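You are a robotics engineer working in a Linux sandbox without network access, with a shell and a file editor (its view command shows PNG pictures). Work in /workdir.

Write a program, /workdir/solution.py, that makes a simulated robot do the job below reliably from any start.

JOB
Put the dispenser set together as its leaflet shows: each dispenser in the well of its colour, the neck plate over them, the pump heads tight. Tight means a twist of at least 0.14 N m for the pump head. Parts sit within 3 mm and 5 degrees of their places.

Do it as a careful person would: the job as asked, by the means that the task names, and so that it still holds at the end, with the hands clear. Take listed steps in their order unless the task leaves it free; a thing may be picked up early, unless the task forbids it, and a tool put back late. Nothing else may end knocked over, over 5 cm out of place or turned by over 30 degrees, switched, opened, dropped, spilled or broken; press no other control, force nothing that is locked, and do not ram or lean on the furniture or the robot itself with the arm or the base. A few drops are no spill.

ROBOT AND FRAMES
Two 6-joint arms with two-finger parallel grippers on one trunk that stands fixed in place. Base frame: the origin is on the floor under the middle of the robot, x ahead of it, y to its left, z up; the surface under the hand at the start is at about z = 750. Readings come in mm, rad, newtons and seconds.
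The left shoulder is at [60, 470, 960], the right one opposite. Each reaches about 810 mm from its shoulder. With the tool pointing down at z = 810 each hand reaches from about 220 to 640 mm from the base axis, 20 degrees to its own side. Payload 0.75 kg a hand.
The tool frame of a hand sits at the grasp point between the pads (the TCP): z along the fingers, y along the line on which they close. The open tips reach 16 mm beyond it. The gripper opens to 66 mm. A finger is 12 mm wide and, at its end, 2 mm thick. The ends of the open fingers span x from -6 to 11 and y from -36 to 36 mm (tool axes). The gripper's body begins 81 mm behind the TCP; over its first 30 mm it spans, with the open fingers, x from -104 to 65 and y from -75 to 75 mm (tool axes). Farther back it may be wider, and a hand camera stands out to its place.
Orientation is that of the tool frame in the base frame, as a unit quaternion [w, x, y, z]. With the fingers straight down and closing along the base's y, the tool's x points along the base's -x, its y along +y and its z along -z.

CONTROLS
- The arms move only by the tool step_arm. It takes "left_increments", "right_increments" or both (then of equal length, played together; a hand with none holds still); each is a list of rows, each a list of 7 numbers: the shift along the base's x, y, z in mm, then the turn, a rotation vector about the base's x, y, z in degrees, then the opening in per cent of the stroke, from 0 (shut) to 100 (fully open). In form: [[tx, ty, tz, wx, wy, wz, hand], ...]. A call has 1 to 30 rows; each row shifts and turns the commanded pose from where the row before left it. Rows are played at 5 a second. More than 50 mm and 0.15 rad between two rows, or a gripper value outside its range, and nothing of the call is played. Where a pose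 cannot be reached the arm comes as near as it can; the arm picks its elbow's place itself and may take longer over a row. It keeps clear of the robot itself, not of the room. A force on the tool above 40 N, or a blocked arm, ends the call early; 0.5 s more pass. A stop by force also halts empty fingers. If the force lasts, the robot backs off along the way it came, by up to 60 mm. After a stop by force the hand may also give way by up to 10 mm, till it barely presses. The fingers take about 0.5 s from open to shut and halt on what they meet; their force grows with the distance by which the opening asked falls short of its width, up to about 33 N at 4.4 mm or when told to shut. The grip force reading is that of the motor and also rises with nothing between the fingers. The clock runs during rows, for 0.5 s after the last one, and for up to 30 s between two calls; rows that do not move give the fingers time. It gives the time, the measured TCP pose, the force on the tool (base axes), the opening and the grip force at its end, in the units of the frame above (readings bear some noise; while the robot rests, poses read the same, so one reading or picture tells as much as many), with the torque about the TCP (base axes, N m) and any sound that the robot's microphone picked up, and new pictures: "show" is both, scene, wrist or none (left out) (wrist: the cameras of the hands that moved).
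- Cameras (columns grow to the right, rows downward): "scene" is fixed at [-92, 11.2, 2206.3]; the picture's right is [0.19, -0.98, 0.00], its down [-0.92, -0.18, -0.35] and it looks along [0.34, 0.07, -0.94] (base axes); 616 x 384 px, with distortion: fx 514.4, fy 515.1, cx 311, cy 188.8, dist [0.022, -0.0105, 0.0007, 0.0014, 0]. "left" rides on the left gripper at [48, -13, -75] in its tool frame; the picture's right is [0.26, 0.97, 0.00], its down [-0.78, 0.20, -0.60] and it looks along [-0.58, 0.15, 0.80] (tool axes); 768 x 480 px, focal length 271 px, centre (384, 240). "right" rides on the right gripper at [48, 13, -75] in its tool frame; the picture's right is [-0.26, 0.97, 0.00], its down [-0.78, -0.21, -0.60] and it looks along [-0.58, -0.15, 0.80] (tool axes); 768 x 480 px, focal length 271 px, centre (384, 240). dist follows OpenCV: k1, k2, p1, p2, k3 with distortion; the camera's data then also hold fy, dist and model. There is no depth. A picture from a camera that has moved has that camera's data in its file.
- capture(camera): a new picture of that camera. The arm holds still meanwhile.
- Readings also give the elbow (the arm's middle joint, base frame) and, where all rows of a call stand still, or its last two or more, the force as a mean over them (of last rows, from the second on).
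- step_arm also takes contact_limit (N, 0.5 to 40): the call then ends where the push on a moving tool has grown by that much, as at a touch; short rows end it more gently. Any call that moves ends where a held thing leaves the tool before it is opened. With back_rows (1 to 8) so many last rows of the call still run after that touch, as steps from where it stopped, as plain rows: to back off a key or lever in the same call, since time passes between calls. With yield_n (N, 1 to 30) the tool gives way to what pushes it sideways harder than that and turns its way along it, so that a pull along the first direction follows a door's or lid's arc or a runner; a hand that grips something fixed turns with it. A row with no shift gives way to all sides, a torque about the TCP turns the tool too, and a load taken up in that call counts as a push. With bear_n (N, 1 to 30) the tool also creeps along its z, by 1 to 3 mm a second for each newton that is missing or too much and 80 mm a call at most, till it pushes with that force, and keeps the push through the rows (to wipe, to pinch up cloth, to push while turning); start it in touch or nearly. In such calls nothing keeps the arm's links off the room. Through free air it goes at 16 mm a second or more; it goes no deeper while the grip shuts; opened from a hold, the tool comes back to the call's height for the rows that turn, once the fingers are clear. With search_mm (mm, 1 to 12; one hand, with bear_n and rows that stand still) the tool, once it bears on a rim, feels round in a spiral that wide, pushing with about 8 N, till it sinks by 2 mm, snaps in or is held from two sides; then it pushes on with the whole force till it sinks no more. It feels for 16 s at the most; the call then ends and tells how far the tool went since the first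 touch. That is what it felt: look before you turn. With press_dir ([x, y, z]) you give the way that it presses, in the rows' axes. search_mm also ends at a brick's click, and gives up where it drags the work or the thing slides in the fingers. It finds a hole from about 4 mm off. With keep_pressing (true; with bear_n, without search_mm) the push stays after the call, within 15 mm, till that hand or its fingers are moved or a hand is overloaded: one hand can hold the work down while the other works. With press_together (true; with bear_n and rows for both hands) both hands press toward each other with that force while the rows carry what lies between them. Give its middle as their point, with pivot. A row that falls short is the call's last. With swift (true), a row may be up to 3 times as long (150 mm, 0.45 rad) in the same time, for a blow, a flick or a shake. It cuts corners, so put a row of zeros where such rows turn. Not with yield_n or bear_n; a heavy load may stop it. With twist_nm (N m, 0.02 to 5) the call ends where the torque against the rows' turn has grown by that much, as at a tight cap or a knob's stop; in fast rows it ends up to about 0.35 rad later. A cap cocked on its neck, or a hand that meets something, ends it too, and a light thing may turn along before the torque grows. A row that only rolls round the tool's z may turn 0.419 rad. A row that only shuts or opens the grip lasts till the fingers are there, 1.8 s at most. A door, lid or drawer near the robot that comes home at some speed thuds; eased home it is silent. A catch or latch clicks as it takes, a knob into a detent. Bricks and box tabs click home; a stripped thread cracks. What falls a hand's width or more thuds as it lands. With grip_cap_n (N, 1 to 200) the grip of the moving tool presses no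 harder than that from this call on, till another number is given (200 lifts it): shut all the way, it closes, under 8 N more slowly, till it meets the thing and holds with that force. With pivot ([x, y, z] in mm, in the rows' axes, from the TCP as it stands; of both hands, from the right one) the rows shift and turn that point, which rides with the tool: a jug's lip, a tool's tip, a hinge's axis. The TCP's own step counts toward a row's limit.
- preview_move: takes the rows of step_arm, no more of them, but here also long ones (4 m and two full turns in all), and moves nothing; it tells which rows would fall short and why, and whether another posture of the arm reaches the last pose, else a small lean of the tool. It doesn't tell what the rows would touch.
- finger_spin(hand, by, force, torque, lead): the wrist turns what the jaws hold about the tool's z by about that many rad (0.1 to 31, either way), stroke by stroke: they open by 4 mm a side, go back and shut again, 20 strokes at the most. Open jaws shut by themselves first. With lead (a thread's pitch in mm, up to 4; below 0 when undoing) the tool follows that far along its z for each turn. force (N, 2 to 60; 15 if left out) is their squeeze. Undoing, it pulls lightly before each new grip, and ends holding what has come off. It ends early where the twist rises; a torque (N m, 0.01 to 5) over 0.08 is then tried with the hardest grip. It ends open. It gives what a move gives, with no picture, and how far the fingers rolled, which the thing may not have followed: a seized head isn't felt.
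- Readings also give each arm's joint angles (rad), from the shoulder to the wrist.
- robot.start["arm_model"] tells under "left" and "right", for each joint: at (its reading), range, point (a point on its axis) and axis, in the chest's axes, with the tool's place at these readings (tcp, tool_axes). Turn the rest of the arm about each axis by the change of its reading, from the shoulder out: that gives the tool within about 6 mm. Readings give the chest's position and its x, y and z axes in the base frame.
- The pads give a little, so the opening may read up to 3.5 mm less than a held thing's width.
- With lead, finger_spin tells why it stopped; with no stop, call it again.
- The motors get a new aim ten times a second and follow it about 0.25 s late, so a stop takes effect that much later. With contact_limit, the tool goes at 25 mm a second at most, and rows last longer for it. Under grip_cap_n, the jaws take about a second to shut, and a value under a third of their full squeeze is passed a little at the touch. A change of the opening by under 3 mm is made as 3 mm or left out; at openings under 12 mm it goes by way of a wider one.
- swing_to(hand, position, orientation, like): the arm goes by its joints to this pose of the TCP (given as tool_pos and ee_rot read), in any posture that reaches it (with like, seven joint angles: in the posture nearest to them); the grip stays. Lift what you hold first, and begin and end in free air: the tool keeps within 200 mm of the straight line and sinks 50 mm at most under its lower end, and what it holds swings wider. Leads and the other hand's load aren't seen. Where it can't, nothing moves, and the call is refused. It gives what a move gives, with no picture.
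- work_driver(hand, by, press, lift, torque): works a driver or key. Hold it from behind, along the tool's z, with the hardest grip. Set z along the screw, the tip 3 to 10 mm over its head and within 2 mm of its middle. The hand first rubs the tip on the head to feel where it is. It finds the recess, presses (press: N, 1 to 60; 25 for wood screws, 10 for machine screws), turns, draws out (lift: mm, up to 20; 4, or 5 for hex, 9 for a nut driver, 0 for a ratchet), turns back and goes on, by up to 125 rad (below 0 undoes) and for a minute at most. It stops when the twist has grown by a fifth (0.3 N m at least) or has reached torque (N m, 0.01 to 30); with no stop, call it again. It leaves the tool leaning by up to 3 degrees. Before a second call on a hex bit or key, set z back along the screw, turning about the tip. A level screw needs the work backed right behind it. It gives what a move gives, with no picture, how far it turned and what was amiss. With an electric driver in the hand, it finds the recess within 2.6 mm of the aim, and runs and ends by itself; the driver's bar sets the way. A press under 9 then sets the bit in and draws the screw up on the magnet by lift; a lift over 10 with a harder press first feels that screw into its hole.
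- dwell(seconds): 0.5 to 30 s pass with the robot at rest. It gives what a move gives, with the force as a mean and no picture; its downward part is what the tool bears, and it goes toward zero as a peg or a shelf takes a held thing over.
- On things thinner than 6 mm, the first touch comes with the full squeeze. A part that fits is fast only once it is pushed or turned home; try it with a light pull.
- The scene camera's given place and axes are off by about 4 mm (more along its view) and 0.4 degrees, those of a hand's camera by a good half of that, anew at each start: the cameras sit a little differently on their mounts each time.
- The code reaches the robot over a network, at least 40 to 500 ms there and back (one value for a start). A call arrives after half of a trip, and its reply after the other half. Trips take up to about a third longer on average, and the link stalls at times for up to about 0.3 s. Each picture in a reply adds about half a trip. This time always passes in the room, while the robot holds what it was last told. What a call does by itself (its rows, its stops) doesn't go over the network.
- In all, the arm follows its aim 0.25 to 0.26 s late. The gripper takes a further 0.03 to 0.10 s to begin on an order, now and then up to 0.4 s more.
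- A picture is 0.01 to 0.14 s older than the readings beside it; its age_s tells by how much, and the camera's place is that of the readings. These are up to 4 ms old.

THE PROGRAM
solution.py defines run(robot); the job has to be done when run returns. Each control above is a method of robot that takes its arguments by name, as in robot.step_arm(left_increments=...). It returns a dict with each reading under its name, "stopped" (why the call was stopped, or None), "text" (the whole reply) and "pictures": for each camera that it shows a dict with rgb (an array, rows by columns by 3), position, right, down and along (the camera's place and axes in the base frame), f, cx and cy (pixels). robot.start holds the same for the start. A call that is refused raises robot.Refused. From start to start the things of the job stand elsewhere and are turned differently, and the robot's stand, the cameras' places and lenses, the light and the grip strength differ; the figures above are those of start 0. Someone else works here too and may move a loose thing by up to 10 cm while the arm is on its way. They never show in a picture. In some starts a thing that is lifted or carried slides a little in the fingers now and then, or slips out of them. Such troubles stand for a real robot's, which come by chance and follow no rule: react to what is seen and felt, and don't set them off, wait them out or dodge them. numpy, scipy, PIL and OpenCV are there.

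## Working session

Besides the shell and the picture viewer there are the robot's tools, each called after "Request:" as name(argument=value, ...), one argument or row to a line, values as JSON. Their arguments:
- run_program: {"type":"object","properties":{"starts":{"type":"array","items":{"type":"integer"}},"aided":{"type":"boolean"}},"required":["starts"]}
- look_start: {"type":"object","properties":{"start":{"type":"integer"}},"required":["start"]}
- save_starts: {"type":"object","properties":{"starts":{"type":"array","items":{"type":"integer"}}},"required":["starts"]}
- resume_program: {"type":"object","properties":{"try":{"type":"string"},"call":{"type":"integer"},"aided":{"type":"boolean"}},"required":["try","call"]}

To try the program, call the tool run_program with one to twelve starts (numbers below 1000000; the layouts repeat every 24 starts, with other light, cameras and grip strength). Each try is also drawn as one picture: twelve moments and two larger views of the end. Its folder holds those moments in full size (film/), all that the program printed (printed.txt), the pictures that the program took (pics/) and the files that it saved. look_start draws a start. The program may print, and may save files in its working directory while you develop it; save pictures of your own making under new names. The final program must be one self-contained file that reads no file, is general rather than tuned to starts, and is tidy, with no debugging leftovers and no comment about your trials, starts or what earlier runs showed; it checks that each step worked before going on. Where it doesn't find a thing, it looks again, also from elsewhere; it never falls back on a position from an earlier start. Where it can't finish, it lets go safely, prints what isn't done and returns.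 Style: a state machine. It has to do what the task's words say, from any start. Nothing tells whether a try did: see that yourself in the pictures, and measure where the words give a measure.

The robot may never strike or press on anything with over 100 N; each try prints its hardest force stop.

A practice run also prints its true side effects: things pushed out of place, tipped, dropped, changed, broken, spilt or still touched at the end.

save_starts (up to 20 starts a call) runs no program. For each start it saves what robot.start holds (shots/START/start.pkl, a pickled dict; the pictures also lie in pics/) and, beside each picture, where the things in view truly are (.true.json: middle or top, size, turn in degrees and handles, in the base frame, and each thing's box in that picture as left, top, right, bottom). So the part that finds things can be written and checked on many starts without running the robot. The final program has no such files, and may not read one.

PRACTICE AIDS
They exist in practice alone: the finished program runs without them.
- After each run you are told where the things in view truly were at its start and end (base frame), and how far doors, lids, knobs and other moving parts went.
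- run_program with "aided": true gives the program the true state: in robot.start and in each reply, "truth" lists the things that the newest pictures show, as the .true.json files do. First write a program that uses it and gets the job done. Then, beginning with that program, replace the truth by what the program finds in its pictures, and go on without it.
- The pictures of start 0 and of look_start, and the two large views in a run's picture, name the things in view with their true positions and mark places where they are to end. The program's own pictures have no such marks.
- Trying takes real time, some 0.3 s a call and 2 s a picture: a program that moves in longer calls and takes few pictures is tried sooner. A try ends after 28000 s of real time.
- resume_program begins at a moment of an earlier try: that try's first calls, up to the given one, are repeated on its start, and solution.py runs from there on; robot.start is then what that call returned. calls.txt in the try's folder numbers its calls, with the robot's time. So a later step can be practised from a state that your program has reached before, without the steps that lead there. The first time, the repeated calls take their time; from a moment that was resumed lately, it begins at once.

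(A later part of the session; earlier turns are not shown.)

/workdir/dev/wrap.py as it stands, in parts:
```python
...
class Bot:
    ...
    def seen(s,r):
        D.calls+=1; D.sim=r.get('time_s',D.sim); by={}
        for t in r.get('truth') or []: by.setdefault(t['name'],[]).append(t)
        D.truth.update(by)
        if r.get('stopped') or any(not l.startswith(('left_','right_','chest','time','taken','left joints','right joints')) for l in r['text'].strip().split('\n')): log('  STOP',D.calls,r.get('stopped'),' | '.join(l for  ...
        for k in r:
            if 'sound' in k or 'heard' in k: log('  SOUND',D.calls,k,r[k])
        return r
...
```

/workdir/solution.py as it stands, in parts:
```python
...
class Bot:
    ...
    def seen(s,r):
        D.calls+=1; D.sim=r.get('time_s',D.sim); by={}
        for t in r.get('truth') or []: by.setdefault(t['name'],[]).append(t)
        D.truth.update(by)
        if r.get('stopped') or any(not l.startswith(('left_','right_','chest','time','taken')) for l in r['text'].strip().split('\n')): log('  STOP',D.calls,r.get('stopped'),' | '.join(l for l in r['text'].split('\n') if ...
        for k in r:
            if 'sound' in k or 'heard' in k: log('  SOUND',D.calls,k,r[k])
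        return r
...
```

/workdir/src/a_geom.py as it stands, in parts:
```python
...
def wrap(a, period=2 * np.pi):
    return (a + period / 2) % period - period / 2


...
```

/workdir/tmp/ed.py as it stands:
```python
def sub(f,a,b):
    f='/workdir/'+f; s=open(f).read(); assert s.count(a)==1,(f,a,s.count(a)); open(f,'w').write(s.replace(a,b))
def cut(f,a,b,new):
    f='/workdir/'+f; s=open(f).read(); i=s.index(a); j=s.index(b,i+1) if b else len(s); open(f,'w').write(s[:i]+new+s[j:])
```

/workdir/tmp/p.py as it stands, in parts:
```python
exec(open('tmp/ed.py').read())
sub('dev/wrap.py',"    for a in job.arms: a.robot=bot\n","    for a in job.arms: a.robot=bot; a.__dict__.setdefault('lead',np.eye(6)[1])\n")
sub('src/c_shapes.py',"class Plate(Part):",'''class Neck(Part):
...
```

```bash
cd /workdir; r=$(ls -d runs/* | tail -1); echo $r; head -50 $r/log.txt | cut -c1-150; grep -E '>>|---|END|PRINT|STOP' $r/log.txt | cut -c1-300
```

```text
runs/026_start29
  STOP 633 None right joints allow a turn about the tool's z of: [1.047, -5.061]
  STOP 634 None right joints allow a turn about the tool's z of: [0.873, -5.061]
  STOP 635 None right joints allow a turn about the tool's z of: [0.873, -5.061]
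   glide r 40mm to [ 281.8 -114.9  816. ] calls 3 left 2.3 dF [ 2.1  3.  -6.1] o28.1 #635
  STOP 636 None right joints allow a turn about the tool's z of: [0.873, -5.236]
  STOP 637 None right joints allow a turn about the tool's z of: [0.873, -5.236]
   glide r 30mm to [ 284.1 -115.3  845.9] calls 2 left 1.6 dF [-0.3 -0.2 -0.2] o28.1 #637
   fit measure_hold pump head n1 q0.76 d[0.1 0.  0.2][-0.2  0.   0.4] err[-0.8  0.2  0. ] tilt 89.3/89 z841.0
  replan 3.0 right pump head merit 14 w28/28 from [284.3 -95.  843.8] tilt 21 to [401.1  22.6 863.4] tilt 70 at [-1.2  2.3 18.9]
  STOP 639 None right joints allow a turn about the tool's z of: [0.873, -5.061]
  STOP 640 None right joints allow a turn about the tool's z of: [1.222, -4.887]
  STOP 641 None right joints allow a turn about the tool's z of: [1.222, -4.887]
   glide r 4mm to [398.3  22.7 973.2] calls 1 left 1.5 dF [ 0.6  1.8 -0.5] o28.1 #641
  STOP 642 None right joints allow a turn about the tool's z of: [1.047, -4.887]
   glide r 15mm to [398.3  22.7 958.2] calls 1 left 1.4 dF [1.2 3.6 1.5] o28.1 #642
   glide r 1mm to [398.3  22.7 958.2] calls 0 left 1.4 dF [0. 0. 0.] o28.1 #642
  STOP 644 None left joints allow a turn about the tool's z of: [0.698, -5.236]
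  STOP 645 None left joints allow a turn about the tool's z of: [0.698, -5.236]
   fit measure_hold pump head n2 q0.63 d[ 1.5 -0.4  0. ][ 0.   0.5 -0.1] err[-0.1 -0.2  0.1] tilt 0.2/0 z940.0
   fit measure_hold pump head n2 q0.61 d[ 4.  -0.5 -1.9][ -0.6 -11.9  -0.4] err[-0.2 -0.1 -0.8] tilt 0.4/0 z940.0
   fit measure_hold pump head n2 q0.63 d[-1.4 -0.3  0.4][ 0.5 12.5 -0.3] err[-0.3 -0.3 -0. ] tilt 0.2/0 z940.0
   fit measure_hold pump head n2 q0.40 d[ 2.8  0.3 -1.2][ -0.9 -15.2   0.8] err[-4.   0.8  1.3] tilt 9.4/0 z940.0
   fit measure_hold pump head n2 q0.42 d[-2.8 -0.4 -0.5][-2.7  1.6 -1.4] err[ 1.2 -0.5 -0.2] tilt 24.0/0 z940.0
   fit measure_hold pump head n2 q0.32 d[-0.6  2.2 -0.5][ 0.4 -2.1 -0.3] err[-10.    2.8   3.8] tilt 37.7/0 z940.0
   fit measure_hold pump head n2 q0.37 d[-4.5 -0.9 -2.3][-1.2 13.6 -1. ] err[ 2.8 -1.2 -0.9] tilt 26.8/0 z940.0
   fit meas neck n2 q0.82 d[ 0.2 -0.3 -0. ][0. 0. 0.] 
      mouth-neck [ 0.7 -0.1 67.8] neck [401.1  22.5 878.3]
  STOP 647 None right joints allow a turn about the tool's z of: [1.047, -4.887]
   glide r 9mm to [396.9  22.8 950.1] calls 1 left 0.8 dF [-0.1  0.2  0.1] o28.1 #647
   fit measure_hold pump head n2 q0.62 d[ 0.4  0.4 -0.3][-0.   0.2 -0.5] err[0.2 0.  1.1] tilt 0.4/0 z929.0
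   fit measure_hold pump head n2 q0.61 d[ 2.8  0.1 -1.1][ -1.1 -11.4  -0.6] err[ 0.  -0.1  1. ] tilt 0.7/0 z929.0
   fit measure_hold pump head n2 q0.62 d[-2.6  0.5 -0.4][ 0.2 12.3  0. ] err[-0.1 -0.   0.8] tilt 0.5/0 z929.0
   fit measure_hold pump head n2 q0.36 d[ 4.1  0.5 -3.3][ 0.1 -9.5  0.4] err[-1.4  0.4 -0.2] tilt 15.6/0 z929.0
   fit measure_hold pump head n2 q0.45 d[-1.3 -0.1 -1.6][-2.1  5.7 -0.5] err[ 4.1 -0.7  0.6] tilt 19.5/0 z929.0
   fit measure_hold pump head n2 q0.35 d[ 2.5  1.  -2.7][-1.7 -8.1  0.9] err[-5.8  1.1  2. ] tilt 32.0/0 z929.0
   fit measure_hold pump head n2 q0.42 d[-3.7 -0.  -2.1][-1.6 17.3 -0.9] err[ 4.7 -0.9  1.5] tilt 22.8/0 z929.0
   fit meas neck n2 q0.76 d[0.3 0.2 0.5][-0.1 -0.  -0. ] 
      mouth-neck [ 0.7 -0.1 57.4] neck [401.4  22.7 878.7]
  STOP 650 None right joints allow a turn about the tool's z of: [1.047, -4.887]
  STOP 651 None right joints allow a turn about the tool's z of: [1.047, -4.887]
  STOP 652 None right joints allow a turn about the tool's z of: [1.047, -4.887]
  STOP 653 None right joints allow a turn about the tool's z of: [1.047, -4.887]
  STOP 654 None right joints allow a turn about the tool's z of: [1.047, -4.887]
  STOP 655 None right joints allow a turn about the tool's z of: [1.047, -4.887]
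  STOP 656 None right joints allow a turn about the tool's z of: [1.047, -4.887]
  STOP 657 None right joints allow a turn about the tool's z of: [1.047, -4.887]
   glide r 3mm to [396.7  22.7 946.9] calls 8 left 2.1 dF [-2.5 -9.1 -2.2] o28.1 #657
x [10.  -0.6  0. ] y [ 0.6 10.   0. ]
--- trial 0 0
  STOP 658 None right joints allow a turn about the tool's z of: [1.047, -4.887]
  STOP 633 None right joints allow a turn about the tool's z of: [1.047, -5.061]
  STOP 634 None right joints allow a turn about the tool's z of: [0.873, -5.061]
  STOP 635 None right joints allow a turn about the tool's z of: [0.873, -5.061]
  STOP 636 None right joints allow a turn about the tool's z of: [0.873, -5.236]
  STOP 637 None right joints allow a turn about the tool's z of: [0.873, -5.236]
  STOP 639 None right joints allow a turn about the tool's z of: [0.873, -5.061]
  STOP 640 None right joints allow a turn about the tool's z of: [1.222, -4.887]
  STOP 641 None right joints allow a turn about the tool's z of: [1.222, -4.887]
  STOP 642 None right joints allow a turn about the tool's z of: [1.047, -4.887]
  STOP 644 None left joints allow a turn about the tool's z of: [0.698, -5.236]
  STOP 645 None left joints allow a turn about the tool's z of: [0.698, -5.236]
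  STOP 647 None right joints allow a turn about the tool's z of: [1.047, -4.887]
  STOP 650 None right joints allow a turn about the tool's z of: [1.047, -4.887]
  STOP 651 None right joints allow a turn about the tool's z of: [1.047, -4.887]
  STOP 652 None right joints allow a turn about the tool's z of: [1.047, -4.887]
  STOP 653 None right joints allow a turn about the tool's z of: [1.047, -4.887]
  STOP 654 None right joints allow a turn about the tool's z of: [1.047, -4.887]
  STOP 655 None right joints allow a turn about the tool's z of: [1.047, -4.887]
  STOP 656 None right joints allow a turn about the tool's z of: [1.047, -4.887]
  STOP 657 None right joints allow a turn about the tool's z of: [1.047, -4.887]
--- trial 0 0
  STOP 658 None right joints allow a turn about the tool's z of: [1.047, -4.887]
  STOP 659 None right joints allow a turn about the tool's z of: [1.047, -5.061]
  STOP 660 None right joints allow a turn about the tool's z of: [1.047, -5.061]
  STOP 663 None right joints allow a turn about the tool's z of: [0.873, -5.061]
  STOP 664 None right joints allow a turn about the tool's z of: [0.873, -5.061]
  STOP 665 None right joints allow a turn about the tool's z of: [0.873, -5.061]
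  STOP 666 None right joints allow a turn about the tool's z of: [0.873, -5.061]
  STOP 667 None right joints allow a turn about the tool's z of: [0.873, -5.061]
  STOP 668 None right joints allow a turn about the tool's z of: [0.873, -5.061]
  STOP 669 None right joints allow a turn about the tool's z of: [0.873, -5.061]
  STOP 670 None right joints allow a turn about the tool's z of: [0.873, -5.061]
   >> held [ 0.6 -0.4 -5.6] 0.2
  STOP 671 None right joints allow a turn about the tool's z of: [0.873, -5.061]
   >> opened [402.0, 27.0, 863.0] 0
  STOP 673 None right joints allow a turn about the tool's z of: [0.873, -5.061]
  STOP 674 None right joints allow a turn about the tool's z of: [0.873, -5.061]
--- trial 0 0
  STOP 677 None right joints allow a turn about the tool's z of: [0.873, -5.061]
  STOP 678 None right joints allow a turn about the tool's z of: [0.873, -5.061]
  STOP 681 None right joints allow a turn about the tool's z of: [0.873, -5.061]
  STOP 682 None right joints allow a turn about the tool's z of: [0.873, -5.061]
  STOP 683 None right joints allow a turn about the tool's z of: [0.873, -5.061]
  STOP 684 None right joints allow a turn about the tool's z of: [0.873, -5.061]
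  STOP 685 None right joints allow a turn about the tool's z of: [0.873, -5.061]
  STOP 686 None right joints allow a turn about the tool's z of: [0.873, -5.061]
  STOP 687 None right joints allow a turn about the tool's z of: [0.873, -5.061]
  STOP 688 None right joints allow a turn about the tool's z of: [0.873, -5.061]
  STOP 689 None right joints allow a turn about the tool's z of: [0.873, -5.061]
  STOP 690 None right joints allow a turn about the tool's z of: [0.873, -5.061]
  STOP 691 None right joints allow a turn about the tool's z of: [0.873, -5.061]
  STOP 692 None right joints allow a turn about the tool's z of: [0.873, -5.061]
   >> held [ 0.7 -0.3 -5.9] 0.4
  STOP 693 None right joints allow a turn about the tool's z of: [0.873, -5.061]
   >> opened [402.0, 26.0, 863.0] 0
  STOP 695 None right joints allow a turn about the tool's z of: [0.873, -5.061]
  STOP 696 None right joints allow a turn about the tool's z of: [0.873, -5.061]
--- trial 1 0
  STOP 699 None right joints allow a turn about the tool's z of: [0.873, -5.061]
  STOP 700 None right joints allow a turn about the tool's z of: [1.047, -5.061]
  STOP 701 None right joints allow a turn about the tool's z of: [1.047, -5.061]
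  STOP 704 None right joints allow a turn about the tool's z of: [1.047, -5.061]
  STOP 705 None right joints allow a turn about the tool's z of: [0.873, -5.061]
  STOP 706 None right joints allow a turn about the tool's z of: [0.873, -5.061]
  STOP 707 None right joints allow a turn about the tool's z of: [0.873, -5.061]
  STOP 708 None right joints allow a turn about the tool's z of: [0.873, -5.061]
  STOP 709 None right joints allow a turn about the tool's z of: [0.873, -5.061]
  STOP 710 None right joints allow a turn about the tool's z of: [0.873, -5.061]
  STOP 711 None right joints allow a turn about the tool's z of: [1.047, -5.061]
  STOP 712 None right joints allow a turn about the tool's z of: [1.047, -5.061]
  STOP 713 None right joints allow a turn about the tool's z of: [0.873, -5.061]
  STOP 714 None right joints allow a turn about the tool's z of: [0.873, -5.061]
  STOP 715 None right joints allow a turn about the tool's z of: [0.873, -5.061]
  STOP 716 None right joints allow a turn about the tool's z of: [0.873, -5.061]
  STOP 717 None right joints allow a turn about the tool's z of: [0.873, -5.061]
   >> held [ 1.   1.8 -0.6] 0.8
  STOP 718 None right joints allow a turn about the tool's z of: [0.873, -5.061]
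   >> opened [401.0, 28.0, 870.0] 8
  STOP 720 None right joints allow a turn about the tool's z of: [0.873, -5.061]
  STOP 721 None right joints allow a turn about the tool's z of: [1.047, -5.061]
  STOP 722 None right joints allow a turn about the tool's z of: [0.873, -5.061]
  STOP 723 None right joints allow a turn about the tool's z of: [0.873, -5.061]
  STOP 724 None right joints allow a turn about the tool's z of: [0.873, -5.061]
  STOP 725 None right joints allow a turn about the tool's z of: [0.873, -5.061]
  STOP 726 None right joints allow a turn about the tool's z of: [0.873, -5.061]
  STOP 727 None right joints allow a turn about the tool's z of: [0.873, -5.061]
  STOP 728 None right joints allow a turn about the tool's z of: [0.873, -5.061]
  STOP 729 None right joints allow a turn about the tool's z of: [0.873, -5.061]
  STOP 730 None right joints allow a turn about the tool's z of: [0.873, -5.061]
   >> wiggled [402.0, 27.0, 863.0] 0
  STOP 732 None right joints allow a turn about the tool's z of: [0.873, -5.061]
  STOP 733 None right joints allow a turn about the tool's z of: [0.873, -5.061]
  STOP 734 None right joints allow a turn about the tool's z of: [0.873, -5.061]
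--- trial 0 1
  STOP 737 None right joints allow a turn about the tool's z of: [0.873, -5.061]
  STOP 738 None right joints allow a turn about the tool's z of: [0.873, -5.061]
  STOP 739 None right joints allow a turn about the tool's z of: [0.873, -5.061]
  STOP 740 None right joints allow a turn about the tool's z of: [0.873, -5.061]
  STOP 743 None right joints allow a turn about the tool's z of: [0.873, -5.061]
  STOP 744 None right joints allow a turn about the tool's z of: [0.873, -5.061]
  STOP 745 None right joints allow a turn about the tool's z of: [0.873, -5.061]
  STOP 746 None right joints allow a turn about the tool's z of: [0.873, -5.061]
  STOP 747 None right joints allow a turn about the tool's z of: [0.873, -5.061]
  STOP 748 None right joints allow a turn about the tool's z of: [0.873, -5.061]
  STOP 749 None right joints allow a turn about the tool's z of: [0.873, -5.061]
  STOP 750 None right joints allow a turn about the tool's z of: [0.873, -5.061]
  STOP 751 None right joints allow a turn about the tool's z of: [0.873, -5.061]
  STOP 752 None right joints allow a turn about the tool's z of: [0.873, -5.061]
  STOP 753 None right joints allow a turn about the tool's z of: [0.873, -5.061]
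  STOP 754 None right joints allow a turn about the tool's z of: [0.873, -5.061]
   >> held [ 0.1  2.5 -0.9] 0.7
  STOP 755 None right joints allow a turn about the tool's z of: [0.873, -5.061]
   >> opened [401.0, 28.0, 870.0] 10
  STOP 757 None right joints allow a turn about the tool's z of: [0.873, -5.061]
  STOP 758 None right joints allow a turn about the tool's z of: [0.873, -5.061]
  STOP 759 None right joints allow a turn about the tool's z of: [0.873, -5.061]
  STOP 760 None right joints allow a turn about the tool's z of: [0.873, -5.061]
  STOP 761 None right joints allow a turn about the tool's z of: [0.873, -5.061]
  STOP 762 None right joints allow a turn about the tool's z of: [0.873, -5.061]
  STOP 763 None right joints allow a turn about the tool's z of: [0.873, -5.061]
  STOP 764 None right joints allow a turn about the tool's z of: [0.873, -5.061]
  STOP 765 None right joints allow a turn about the tool's z of: [0.873, -5.061]
  STOP 766 None right joints allow a turn about the tool's z of: [0.873, -5.061]
   >> wiggled [401.0, 26.0, 863.0] 0
  STOP 768 None right joints allow a turn about the tool's z of: [0.873, -5.061]
  STOP 769 None right joints allow a turn about the tool's z of: [0.873, -5.061]
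  STOP 770 None right joints allow a turn about the tool's z of: [0.873, -5.061]
  STOP 771 None right joints allow a turn about the tool's z of: [0.873, -5.061]
  STOP 772 None right joints allow a turn about the tool's z of: [0.873, -5.061]
--- trial -1 0
  STOP 775 None right joints allow a turn about the tool's z of: [0.873, -5.061]
  STOP 776 None right joints allow a turn about the tool's z of: [0.873, -5.061]
  STOP 777 None right joints allow a turn about the tool's z of: [0.873, -5.061]
  STOP 778 None right joints allow a turn about the tool's z of: [0.873, -5.061]
  STOP 781 None right joints allow a turn about the tool's z of: [0.873, -5.061]
  STOP 782 None right joints allow a turn about the tool's z of: [0.873, -5.236]
  STOP 783 None right joints allow a turn about the tool's z of: [0.873, -5.236]
  STOP 784 None right joints allow a turn about the tool's z of: [0.873, -5.236]
  STOP 785 None right joints allow a turn about the tool's z of: [0.873, -5.236]
  STOP 786 None right joints allow a turn about the tool's z of: [0.873, -5.061]
  STOP 787 None right joints allow a turn about the tool's z of: [0.873, -5.236]
< truncated lines 194-869 >
...061]
  STOP 1563 None right joints allow a turn about the tool's z of: [4.014, -1.92]
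  STOP 1564 None right joints allow a turn about the tool's z of: [4.014, -1.92]
  STOP 1566 None right joints allow a turn about the tool's z of: [4.363, -1.571]
  STOP 1567 None right joints allow a turn about the tool's z of: [5.236, -0.698]
  STOP 1569 None right joints allow a turn about the tool's z of: [5.934, 0.0]
  STOP 1571 None right joints allow a turn about the tool's z of: [5.411, -0.524]
PRINT LOOK_AGAIN: a teal dispenser was not found
  STOP 1573 None right joints allow a turn about the tool's z of: [2.618, -3.316]
  STOP 1574 None right joints allow a turn about the tool's z of: [2.618, -3.316]
  STOP 1575 None left joints allow a turn about the tool's z of: [1.222, -4.712]
  STOP 1576 None left joints allow a turn about the tool's z of: [0.0, -5.934]
  STOP 1578 None left joints allow a turn about the tool's z of: [2.443, -3.665]
  STOP 1579 None left joints allow a turn about the tool's z of: [4.538, -1.396]
  STOP 1581 None left joints allow a turn about the tool's z of: [1.222, -4.712]
  STOP 1582 None left joints allow a turn about the tool's z of: [0.349, -5.585]
  STOP 1584 None left joints allow a turn about the tool's z of: [0.0, -5.934]
  STOP 1586 None left joints allow a turn about the tool's z of: [2.618, -3.316]
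  STOP 1587 None left joints allow a turn about the tool's z of: [5.76, -0.175]
  STOP 1588 None left joints allow a turn about the tool's z of: [5.76, -0.175]
  STOP 1590 None left joints allow a turn about the tool's z of: [3.142, -2.967]
  STOP 1591 None left joints allow a turn about the tool's z of: [2.793, -3.142]
  STOP 1593 None left joints allow a turn about the tool's z of: [1.571, -4.363]
  STOP 1595 None left joints allow a turn about the tool's z of: [2.967, -2.967]
  STOP 1596 None left joints allow a turn about the tool's z of: [3.142, -2.793]
  STOP 1597 None right joints allow a turn about the tool's z of: [4.538, -1.571]
  STOP 1598 None right joints allow a turn about the tool's z of: [4.887, -1.047]
  STOP 1600 None right joints allow a turn about the tool's z of: [5.934, 0.0]
  STOP 1602 None right joints allow a turn about the tool's z of: [4.538, -1.396]
  STOP 1603 None right joints allow a turn about the tool's z of: [4.538, -1.396]
  STOP 1605 None right joints allow a turn about the tool's z of: [2.793, -3.316]
  STOP 1606 None right joints allow a turn about the tool's z of: [0.873, -5.061]
  STOP 1608 None right joints allow a turn about the tool's z of: [0.524, -5.585]
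  STOP 1609 None right joints allow a turn about the tool's z of: [0.349, -5.76]
  STOP 1611 None right joints allow a turn about the tool's z of: [1.222, -4.712]
  STOP 1613 None right joints allow a turn about the tool's z of: [1.745, -4.363]
  STOP 1614 None right joints allow a turn about the tool's z of: [2.269, -3.84]
PRINT LOOK_AGAIN: a teal dispenser was not found
  STOP 1616 None right joints allow a turn about the tool's z of: [2.618, -3.316]
  STOP 1617 None left joints allow a turn about the tool's z of: [1.047, -4.887]
  STOP 1618 None left joints allow a turn about the tool's z of: [0.873, -5.061]
  STOP 1620 None left joints allow a turn about the tool's z of: [3.491, -2.443]
  STOP 1621 None left joints allow a turn about the tool's z of: [5.061, -0.873]
  STOP 1623 None left joints allow a turn about the tool's z of: [3.665, -2.269]
  STOP 1625 None left joints allow a turn about the tool's z of: [0.524, -5.411]
  STOP 1626 None left joints allow a turn about the tool's z of: [0.0, -5.934]
  STOP 1628 None left joints allow a turn about the tool's z of: [0.524, -5.411]
  STOP 1630 None left joints allow a turn about the tool's z of: [2.269, -3.665]
  STOP 1631 None left joints allow a turn about the tool's z of: [2.269, -3.665]
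  STOP 1633 None left joints allow a turn about the tool's z of: [3.316, -2.793]
  STOP 1634 None left joints allow a turn about the tool's z of: [4.189, -1.745]
  STOP 1636 None left joints allow a turn about the tool's z of: [3.316, -2.793]
  STOP 1637 None right joints allow a turn about the tool's z of: [2.269, -3.84]
  STOP 1639 None right joints allow a turn about the tool's z of: [4.887, -1.047]
  STOP 1640 None right joints allow a turn about the tool's z of: [5.76, -0.175]
  STOP 1642 None right joints allow a turn about the tool's z of: [5.236, -0.873]
  STOP 1644 None right joints allow a turn about the tool's z of: [1.396, -4.538]
  STOP 1645 None right joints allow a turn about the tool's z of: [0.349, -5.585]
  STOP 1647 None right joints allow a turn about the tool's z of: [0.175, -5.76]
  STOP 1648 None right joints allow a turn about the tool's z of: [0.0, -5.934]
  STOP 1650 None right joints allow a turn about the tool's z of: [2.269, -3.665]
  STOP 1651 None right joints allow a turn about the tool's z of: [3.316, -2.618]
  STOP 1653 None right joints allow a turn about the tool's z of: [5.061, -0.873]
PRINT LOOK_AGAIN: a teal dispenser was not found
  STOP 1655 None right joints allow a turn about the tool's z of: [2.618, -3.316]
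  STOP 1656 None right joints allow a turn about the tool's z of: [2.618, -3.316]
  STOP 1657 None left joints allow a turn about the tool's z of: [2.094, -3.84]
  STOP 1659 None left joints allow a turn about the tool's z of: [0.349, -5.585]
  STOP 1661 None left joints allow a turn about the tool's z of: [0.175, -5.934]
  STOP 1663 None left joints allow a turn about the tool's z of: [2.967, -2.967]
  STOP 1664 None left joints allow a turn about the tool's z of: [2.967, -2.967]
  STOP 1666 None left joints allow a turn about the tool's z of: [4.712, -1.222]
  STOP 1667 None left joints allow a turn about the tool's z of: [5.236, -0.698]
  STOP 1669 None left joints allow a turn about the tool's z of: [5.585, -0.524]
  STOP 1670 None left joints allow a turn about the tool's z of: [5.76, -0.349]
  STOP 1672 None left joints allow a turn about the tool's z of: [2.967, -3.142]
  STOP 1673 None left joints allow a turn about the tool's z of: [2.967, -3.142]
  STOP 1675 None left joints allow a turn about the tool's z of: [3.142, -2.793]
  STOP 1676 None right joints allow a turn about the tool's z of: [2.269, -3.665]
  STOP 1678 None right joints allow a turn about the tool's z of: [4.712, -1.222]
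  STOP 1679 None right joints allow a turn about the tool's z of: [5.236, -0.698]
  STOP 1681 None right joints allow a turn about the tool's z of: [2.443, -3.491]
  STOP 1682 None right joints allow a turn about the tool's z of: [0.524, -5.411]
  STOP 1684 None right joints allow a turn about the tool's z of: [0.0, -5.934]
  STOP 1686 None right joints allow a turn about the tool's z of: [0.698, -5.236]
  STOP 1688 None right joints allow a turn about the tool's z of: [3.316, -2.618]
  STOP 1689 None right joints allow a turn about the tool's z of: [3.491, -2.443]
  STOP 1691 None right joints allow a turn about the tool's z of: [5.061, -0.873]
PRINT LOOK_AGAIN: a teal dispenser was not found
  STOP 1693 None right joints allow a turn about the tool's z of: [2.793, -3.316]
  STOP 1694 None right joints allow a turn about the tool's z of: [2.618, -3.316]
  STOP 1695 None left joints allow a turn about the tool's z of: [3.142, -2.793]
  STOP 1697 None left joints allow a turn about the tool's z of: [0.524, -5.585]
  STOP 1699 None left joints allow a turn about the tool's z of: [1.92, -4.014]
  STOP 1701 None left joints allow a turn about the tool's z of: [3.491, -2.443]
  STOP 1702 None left joints allow a turn about the tool's z of: [5.061, -0.873]
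  STOP 1704 None left joints allow a turn about the tool's z of: [5.585, -0.349]
  STOP 1706 None left joints allow a turn about the tool's z of: [3.316, -2.618]
  STOP 1707 None left joints allow a turn about the tool's z of: [3.142, -2.967]
  STOP 1709 None left joints allow a turn about the tool's z of: [0.0, -5.934]
  STOP 1711 None left joints allow a turn about the tool's z of: [3.142, -2.793]
  STOP 1712 None left joints allow a turn about the tool's z of: [3.316, -2.793]
  STOP 1713 None right joints allow a turn about the tool's z of: [1.222, -4.712]
  STOP 1715 None right joints allow a turn about the tool's z of: [3.84, -2.094]
  STOP 1716 None right joints allow a turn about the tool's z of: [4.538, -1.396]
  STOP 1718 None right joints allow a turn about the tool's z of: [3.316, -2.793]
  STOP 1720 None right joints allow a turn about the tool's z of: [4.538, -1.396]
  STOP 1721 None right joints allow a turn about the tool's z of: [5.934, -0.175]
  STOP 1723 None right joints allow a turn about the tool's z of: [3.665, -2.269]
  STOP 1724 None right joints allow a turn about the tool's z of: [1.571, -4.363]
  STOP 1726 None right joints allow a turn about the tool's z of: [4.014, -1.92]
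  STOP 1728 None right joints allow a turn about the tool's z of: [3.665, -2.443]
PRINT LOOK_AGAIN: a teal dispenser was not found
  STOP 1730 None right joints allow a turn about the tool's z of: [2.618, -3.316]
  STOP 1731 None left joints allow a turn about the tool's z of: [5.236, -0.698]
  STOP 1733 None left joints allow a turn about the tool's z of: [5.934, -0.175]
  STOP 1735 None left joints allow a turn about the tool's z of: [2.967, -2.967]
  STOP 1736 None left joints allow a turn about the tool's z of: [1.571, -4.363]
  STOP 1738 None left joints allow a turn about the tool's z of: [1.222, -4.712]
  STOP 1740 None left joints allow a turn about the tool's z of: [4.189, -1.745]
  STOP 1741 None left joints allow a turn about the tool's z of: [4.712, -1.222]
  STOP 1743 None left joints allow a turn about the tool's z of: [5.585, -0.524]
  STOP 1745 None left joints allow a turn about the tool's z of: [4.363, -1.571]
  STOP 1747 None left joints allow a turn about the tool's z of: [3.316, -2.793]
  STOP 1748 None right joints allow a turn about the tool's z of: [3.142, -2.793]
  STOP 1750 None right joints allow a turn about the tool's z of: [5.76, -0.175]
  STOP 1752 None right joints allow a turn about the tool's z of: [5.585, -0.349]
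  STOP 1754 None right joints allow a turn about the tool's z of: [2.269, -3.665]
  STOP 1755 None right joints allow a turn about the tool's z of: [1.92, -4.189]
  STOP 1757 None right joints allow a turn about the tool's z of: [0.873, -5.236]
  STOP 1758 None right joints allow a turn about the tool's z of: [0.175, -5.76]
  STOP 1760 None right joints allow a turn about the tool's z of: [2.618, -3.316]
  STOP 1761 None right joints allow a turn about the tool's z of: [3.491, -2.443]
  STOP 1763 None right joints allow a turn about the tool's z of: [2.618, -3.491]
PRINT LOOK_AGAIN: a teal dispenser was not found
  STOP 1765 None right joints allow a turn about the tool's z of: [2.618, -3.316]
  STOP 1766 None left joints allow a turn about the tool's z of: [4.014, -1.92]
  STOP 1768 None left joints allow a turn about the tool's z of: [1.396, -4.538]
  STOP 1769 None left joints allow a turn about the tool's z of: [1.047, -4.887]
  STOP 1771 None left joints allow a turn about the tool's z of: [1.047, -4.887]
  STOP 1773 None left joints allow a turn about the tool's z of: [3.84, -2.094]
  STOP 1774 None left joints allow a turn about the tool's z of: [4.189, -1.745]
  STOP 1776 None left joints allow a turn about the tool's z of: [5.411, -0.698]
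  STOP 1777 None left joints allow a turn about the tool's z of: [5.411, -0.698]
  STOP 1779 None left joints allow a turn about the tool's z of: [2.967, -2.967]
  STOP 1780 None left joints allow a turn about the tool's z of: [1.745, -4.189]
  STOP 1782 None left joints allow a turn about the tool's z of: [4.014, -1.92]
  STOP 1783 None left joints allow a turn about the tool's z of: [5.585, -0.349]
  STOP 1785 None left joints allow a turn about the tool's z of: [3.316, -2.793]
  STOP 1786 None right joints allow a turn about the tool's z of: [2.793, -3.316]
  STOP 1788 None right joints allow a turn about the tool's z of: [5.585, -0.349]
  STOP 1790 None right joints allow a turn about the tool's z of: [5.76, -0.349]
  STOP 1792 None right joints allow a turn about the tool's z of: [5.934, -0.175]
  STOP 1793 None right joints allow a turn about the tool's z of: [5.934, 0.0]
  STOP 1795 None right joints allow a turn about the tool's z of: [3.142, -2.793]
  STOP 1796 None right joints allow a turn about the tool's z of: [0.175, -5.76]
  STOP 1798 None right joints allow a turn about the tool's z of: [0.873, -5.236]
  STOP 1799 None right joints allow a turn about the tool's z of: [1.745, -4.189]
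  STOP 1801 None right joints allow a turn about the tool's z of: [3.142, -2.967]
PRINT LOOK_AGAIN: a teal dispenser was not found
  STOP 1803 None right joints allow a turn about the tool's z of: [2.618, -3.316]
  STOP 1804 None left joints allow a turn about the tool's z of: [1.745, -4.189]
  STOP 1805 None left joints allow a turn about the tool's z of: [1.745, -4.189]
  STOP 1807 None left joints allow a turn about the tool's z of: [2.443, -3.491]
  STOP 1809 None left joints allow a turn about the tool's z of: [4.538, -1.396]
  STOP 1810 None left joints allow a turn about the tool's z of: [4.887, -1.047]
  STOP 1812 None left joints allow a turn about the tool's z of: [1.745, -4.189]
  STOP 1813 None left joints allow a turn about the tool's z of: [0.349, -5.585]
  STOP 1815 None left joints allow a turn about the tool's z of: [1.047, -5.061]
  STOP 1817 None left joints allow a turn about the tool's z of: [3.142, -2.967]
  STOP 1819 None left joints allow a turn about the tool's z of: [5.061, -1.047]
  STOP 1821 None left joints allow a turn about the tool's z of: [3.316, -2.793]
  STOP 1822 None right joints allow a turn about the tool's z of: [1.047, -4.887]
  STOP 1824 None right joints allow a turn about the tool's z of: [4.014, -1.92]
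  STOP 1825 None right joints allow a turn about the tool's z of: [5.76, -0.349]
  STOP 1827 None right joints allow a turn about the tool's z of: [4.363, -1.571]
  STOP 1829 None right joints allow a turn about the tool's z of: [2.967, -2.967]
  STOP 1830 None right joints allow a turn about the tool's z of: [2.793, -3.142]
  STOP 1832 None right joints allow a turn about the tool's z of: [1.396, -4.538]
  STOP 1833 None right joints allow a turn about the tool's z of: [0.175, -5.934]
  STOP 1835 None right joints allow a turn about the tool's z of: [1.92, -4.014]
  STOP 1836 None right joints allow a turn about the tool's z of: [2.094, -3.84]
  STOP 1838 None right joints allow a turn about the tool's z of: [0.349, -5.585]
PRINT LOOK_AGAIN: a teal dispenser was not found
PRINT Not done: a teal dispenser is not in its place; a orange dispenser is not in its place; a neck plate is not in its place; a pump head is not in its place; a pump head is not in its place; a pump head is not in its place; a pump head is not tight; a pump head is not tight
== END call 1839 sim 3491.0 real 3513 cpu 165
```

```bash
cd /workdir && python3 - <<'EOF'
exec(open('tmp/ed.py').read())
s=open('dev/wrap.py').read().replace("('left_','right_','chest','time','taken')","('left_','right_','chest','time','taken','left joints','right joints')").replace("('left_','right_','chest','time'))","('left_','right_','chest','time','left joints','right joints'))")
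open('dev/wrap.py','w').write(s)
EOF
r=runs/026_start29; grep -v 'joints allow a turn about the tool.s z of: \[[^]]*\]$' $r/log.txt > $r/l.txt; grep -E '>>|---|^==|PRINT|STOP|plan' $r/l.txt | cut -c1-150 | head -130
```

```text
  replan 3.0 right pump head merit 14 w28/28 from [284.3 -95.  843.8] tilt 21 to [401.1  22.6 863.4] tilt 70 at [-1.2  2.3 18.9]
--- trial 0 0
   >> held [ 0.6 -0.4 -5.6] 0.2
   >> opened [402.0, 27.0, 863.0] 0
--- trial 0 0
   >> held [ 0.7 -0.3 -5.9] 0.4
   >> opened [402.0, 26.0, 863.0] 0
--- trial 1 0
   >> held [ 1.   1.8 -0.6] 0.8
   >> opened [401.0, 28.0, 870.0] 8
   >> wiggled [402.0, 27.0, 863.0] 0
--- trial 0 1
   >> held [ 0.1  2.5 -0.9] 0.7
   >> opened [401.0, 28.0, 870.0] 10
   >> wiggled [401.0, 26.0, 863.0] 0
--- trial -1 0
   >> held [-0.5  0.2 -6.3] 0.3
   >> opened [402.0, 26.0, 863.0] 0
--- trial 0 -1
   >> held [-0.7  0.1 -5.8] 0.2
   >> opened [402.0, 26.0, 863.0] 0
--- trial 2 0
   >> held [ 3.5  1.6 -1.4] 0.8
   >> opened [404.0, 26.0, 871.0] 10
   >> wiggled [402.0, 26.0, 863.0] 0
--- trial 0 2.5
   >> held [ 0.   2.5 -4.3] 0.1
   >> opened [403.0, 26.0, 863.0] 0
--- trial -2 0
   >> held [-1.4 -0.5 -4.4] 0.3
   >> opened [402.0, 26.0, 863.0] 0
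--- trial -2 -2
   >> held [-3.3 -1.3 -6.9] 0.8
   >> opened [403.0, 23.0, 864.0] 1
--- trial 3 1
   >> held [ 3.1  0.9 -5.1] 0.3
   >> opened [402.0, 25.0, 863.0] 0
PRINT PLACE: the fingers did not close on the pump head
== recover call 948 sim 1414.9 real 1521 cpu 15
== look_again call 956 sim 1426.0 real 1533 cpu 15
== choose call 1000 sim 1570.2 real 1643 cpu 21
== screw call 1000 sim 1570.2 real 1643 cpu 21
== choose call 1107 sim 1743.4 real 1837 cpu 23
  plan 3.0 left pump head merit 22 w29/43 from [395.8 159.8 776.8] tilt 22 to [387.2 -35.2 863.8] tilt 80 at [-5.1  9.4 13.9]
== pick call 1107 sim 1743.4 real 1838 cpu 24
  replan 3.0 left pump head merit 6 w28/28 from [395.2 160.  847.6] tilt 20 to [387.2 -35.2 863.8] tilt 80 at [-4.3  8.5 14.3]
--- trial 0 0
   >> held [-1.6 -0.2 -0.7] 0.9
   >> opened [391.0, -32.0, 871.0] 9
   >> wiggled [390.0, -31.0, 863.0] 0
--- trial 0 0
   >> held [-0.1 -0.3 -5.1] 0.1
   >> opened [389.0, -31.0, 863.0] 0
--- trial 1 0
   >> held [ 0.9 -0.1 -6. ] 0.1
   >> opened [389.0, -31.0, 863.0] 0
--- trial 0 1
   >> held [ 0.3 -0.2 -5.3] 0.4
   >> opened [390.0, -32.0, 863.0] 0
--- trial -1 0
   >> held [-3.3 -1.2 11.1] 1.6
   >> opened [394.0, -33.0, 882.0] 3
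   >> wiggled [395.0, -32.0, 882.0] 3
   >> wiggled [394.0, -34.0, 884.0] 3
--- trial 0 -1
   >> held [ 1.1  2.9 21.1] 1.4
   >> opened [392.0, -32.0, 894.0] 1
   >> wiggled [393.0, -32.0, 894.0] 1
   >> wiggled [391.0, -33.0, 894.0] 1
--- trial 2 0
   >> held [-0.2  5.9 24. ] 2.3
   >> opened [395.0, -38.0, 897.0] 0
   >> wiggled [395.0, -39.0, 897.0] 0
   >> wiggled [395.0, -37.0, 897.0] 1
--- trial 0 2.5
   >> held [-5.1  2.4 22.6] 2.5
   >> opened [385.0, -24.0, 894.0] 12
   >> wiggled [374.0, -22.0, 896.0] 11
   >> wiggled [377.0, -18.0, 899.0] 10
PRINT PLACE: the fingers did not close on the pump head
== recover call 1414 sim 2078.9 real 2392 cpu 39
== look_again call 1420 sim 2087.1 real 2406 cpu 39
PRINT LOOK_AGAIN: a teal dispenser was not found
== recover call 1462 sim 2224.6 real 2526 cpu 48
== look_again call 1462 sim 2224.6 real 2526 cpu 48
PRINT LOOK_AGAIN: a teal dispenser was not found
== recover call 1500 sim 2352.6 real 2619 cpu 55
== look_again call 1500 sim 2352.6 real 2619 cpu 55
PRINT LOOK_AGAIN: a teal dispenser was not found
== recover call 1536 sim 2464.1 real 2706 cpu 65
== look_again call 1536 sim 2464.1 real 2706 cpu 65
PRINT LOOK_AGAIN: a teal dispenser was not found
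== recover call 1572 sim 2583.3 real 2794 cpu 77
== look_again call 1572 sim 2583.3 real 2794 cpu 77
PRINT LOOK_AGAIN: a teal dispenser was not found
== recover call 1615 sim 2739.6 real 2899 cpu 86
== look_again call 1615 sim 2739.6 real 2899 cpu 86
PRINT LOOK_AGAIN: a teal dispenser was not found
== recover call 1654 sim 2874.0 real 3011 cpu 97
== look_again call 1654 sim 2874.0 real 3011 cpu 97
PRINT LOOK_AGAIN: a teal dispenser was not found
== recover call 1692 sim 3000.4 real 3121 cpu 110
== look_again call 1692 sim 3000.4 real 3121 cpu 110
PRINT LOOK_AGAIN: a teal dispenser was not found
== recover call 1729 sim 3125.9 real 3225 cpu 125
== look_again call 1729 sim 3125.9 real 3225 cpu 125
PRINT LOOK_AGAIN: a teal dispenser was not found
== recover call 1764 sim 3241.7 real 3319 cpu 138
== look_again call 1764 sim 3241.7 real 3319 cpu 138
PRINT LOOK_AGAIN: a teal dispenser was not found
== recover call 1802 sim 3369.4 real 3422 cpu 151
== look_again call 1802 sim 3369.4 real 3422 cpu 151
PRINT LOOK_AGAIN: a teal dispenser was not found
== give_up call 1839 sim 3491.0 real 3513 cpu 165
PRINT Not done: a teal dispenser is not in its place; a orange dispenser is not in its place; a neck plate is not in its place; a pump head is not in 
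== END call 1839 sim 3491.0 real 3513 cpu 165
```

```bash
cd /workdir && r=runs/026_start29; awk '/== screw call 1000/,/== choose call 1107/' $r/l.txt | cut -c1-140; echo; awk '/== pick call 1107/{p=1} p&&/trial 0 1/{q=1} q' $r/l.txt | grep -v measure_hold | head -16 | cut -c1-140; echo ...; grep -B6 -A8 'recover call 1414' $r/l.txt | cut -c1-140
```

```text
== screw call 1000 sim 1570.2 real 1643 cpu 21
   fit refit pump head n2 q0.67 d[0.9 0.3 0.6][  0.7  -0.4 -11.6] err[-0.1  0.7  0.2] tilt 0.2/0 z863.0
   glide l 7mm to [400.5  21.3 933.8] calls 2 left 1.4 dF [ 6.9 -9.4 -1. ] o42.0 #1012
   fit confirm pump head n1 q0.58 d[-0.9 -0.4  0.1][ 0.   0.1 -1. ] err[-0.4 -0.7  0.4] tilt 0.2/0 z863.0
   glide l 46mm to [400.5  21.3 888.8] calls 11 left 1.4 dF [-12.6  16.   -2.9] o42.0 #1024
 -0.03
   glide l 50mm to [400.   20.3 938. ] calls 4 left 1.1 dF [-0.3 -0.4 -1.4] o40.3 #1044
   glide l 15mm to [400.3  20.  952. ] calls 1 left 1.1 dF [-1.5  2.8  0.1] o40.3 #1045
   glide l 8mm to [400.5  19.9 932.2] calls 2 left 1.9 dF [-7.6 11.9 -4.6] o42.0 #1052
   fit confirm pump head n1 q0.67 d[-0.5  0.8  0.1][ 0.   0.4 -1. ] err[0.7 0.2 0.8] tilt 0.8/0 z861.0
   glide l 47mm to [400.5  19.9 887.2] calls 6 left 0.8 dF [ 6.2 -9.   2.9] o42.0 #1059
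 -0.01
   glide l 50mm to [401.8  19.6 934.7] calls 4 left 2.5 dF [-8.3 11.  -1.9] o39.9 #1082
   glide l 15mm to [401.4  18.9 952. ] calls 1 left 0.9 dF [-1.   2.7 -0.5] o39.9 #1083
   glide l 5mm to [401.9  19.5 929. ] calls 1 left 1.8 dF [-6.5  9.3 -1.9] o41.9 #1087
   fit confirm pump head n1 q0.52 d[-2.2  1.9 -0.7][ 0.3 -1.3  4.8] err[-0.7  0.6 -0.3] tilt 1.3/0 z858.0
   glide l 44mm to [401.9  19.5 884. ] calls 3 left 0.8 dF [  9.2 -12.3   2.7] o41.9 #1091
 -0.04
   glide l 50mm to [399.7  18.6 930.7] calls 5 left 3.7 dF [-2.3  3.4  0.5] o40.5 #1105
   glide l 15mm to [399.3  17.8 949.2] calls 1 left 1.8 dF [-7.6 10.5 -4.1] o40.5 #1106
== choose call 1107 sim 1743.4 real 1837 cpu 23

--- trial 0 1
   glide l 24mm to [378.4 -29.1 900. ] calls 2 left 22.5 dF [ 3.6 -8.6 -6.3] o28.2 #1233
   fit meas neck n2 q0.32 d[ 1.8 -3.2 -0.5][ 0.1  0.1 -0. ] 
      mouth-neck [-4.9  5.4 -7.3] neck [389.8 -38.2 877.6]
   glide l 16mm to [379.8 -33.2 891. ] calls 3 left 12.5 dF [-3.7  7.1 -3.5] o28.2 #1238
   glide l 5mm to [379.8 -33.2 880. ] calls 1 left 1.2 dF [-2.8  4.8  1. ] o28.1 #1239
   >> held [ 0.3 -0.2 -5.3] 0.4
   >> opened [390.0, -32.0, 863.0] 0
   glide l 10mm to [382.  -34.5 876.8] calls 2 left 10.9 dF [ 0.6 -1.7  0.8] o34.1 #1243
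   fit meas neck n2 q0.00 d[0. 0. 0.][0. 0. 0.] 
      mouth-neck [-2.3  0.8 -9.4] neck [389.8 -38.2 877.6]
--- trial -1 0
   glide l 24mm to [387.4 -36.2 912.7] calls 2 left 20.3 dF [ 1.2 -2.6 -6.6] o27.6 #1248
   fit meas neck n2 q0.00 d[0. 0. 0.][0. 0. 0.] 
      mouth-neck [-2.   1.6 -7. ] neck [389.8 -38.2 877.6]
   glide l 13mm to [388.5 -36.8 904.6] calls 7 left 4.2 dF [-2.2  3.3 -2. ] o27.6 #1257
...
   glide l 6mm to [390.6 -41.3 918. ] calls 3 left 0.9 dF [ 2.2 -6.  -0.7] o34.1 #1398
   glide l 13mm to [396.1 -30.7 918. ] calls 8 left 2.3 dF [-1.4 -2.6 -6.7] o33.8 #1406
   glide l 8mm to [393.4 -36.  918. ] calls 3 left 4.9 dF [ 0.4  0.3 -0.1] o34.1 #1409
   >> wiggled [377.0, -18.0, 899.0] 10
   glide l 11mm to [393.4 -36.  929.2] calls 3 left 1.8 dF [0.8 3.5 1.6] o34.0 #1413
PRINT PLACE: the fingers did not close on the pump head
== recover call 1414 sim 2078.9 real 2392 cpu 39
   glide l 50mm to [349.1 -12.6 930.8] calls 4 left 0.6 dF [ 2.2 -6.7 -0.4] o33.1 #1419
== look_again call 1420 sim 2087.1 real 2406 cpu 39
   glide l 90mm to [ 348.3  -12.1 1022.2] calls 4 left 1.7 dF [-1.3  5.8  0.5] o66.0 #1424
   fit refit teal dispenser n6 q0.34 d[7.1 0.7 3. ][ 2.2 -1.2 -4. ] err[ -2.2 -88.4  10.9] tilt 2.2/1 z814.0
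   fit refit orange dispenser n5 q0.30 d[ 1.4 -1.7 -7.4][-0.4  4.4  0.3] err[ -74.4 -141.3    0.5] tilt 4.9/1 z814.0
   fit refit neck plate n5 q0.36 d[ 4.7  4.1 -0.5][ 4.3  0.2 -2.5] err[ -72.7 -136.1    7.3] tilt 4.2/1 z850.0
   fit refit pump head n4 q0.67 d[ 0.1 -0.9  0.5][-0.1 -2.1 -0.3] err[-0.3 -0.4  2.1] tilt 98.8/99 z767.0
   fit refit pump head n3 q0.23 d[6.  2.3 1.8][-4.8 -4.4 -2.7] err[  -1.1 -146.2   51.9] tilt 8.0/1 z849.0
```

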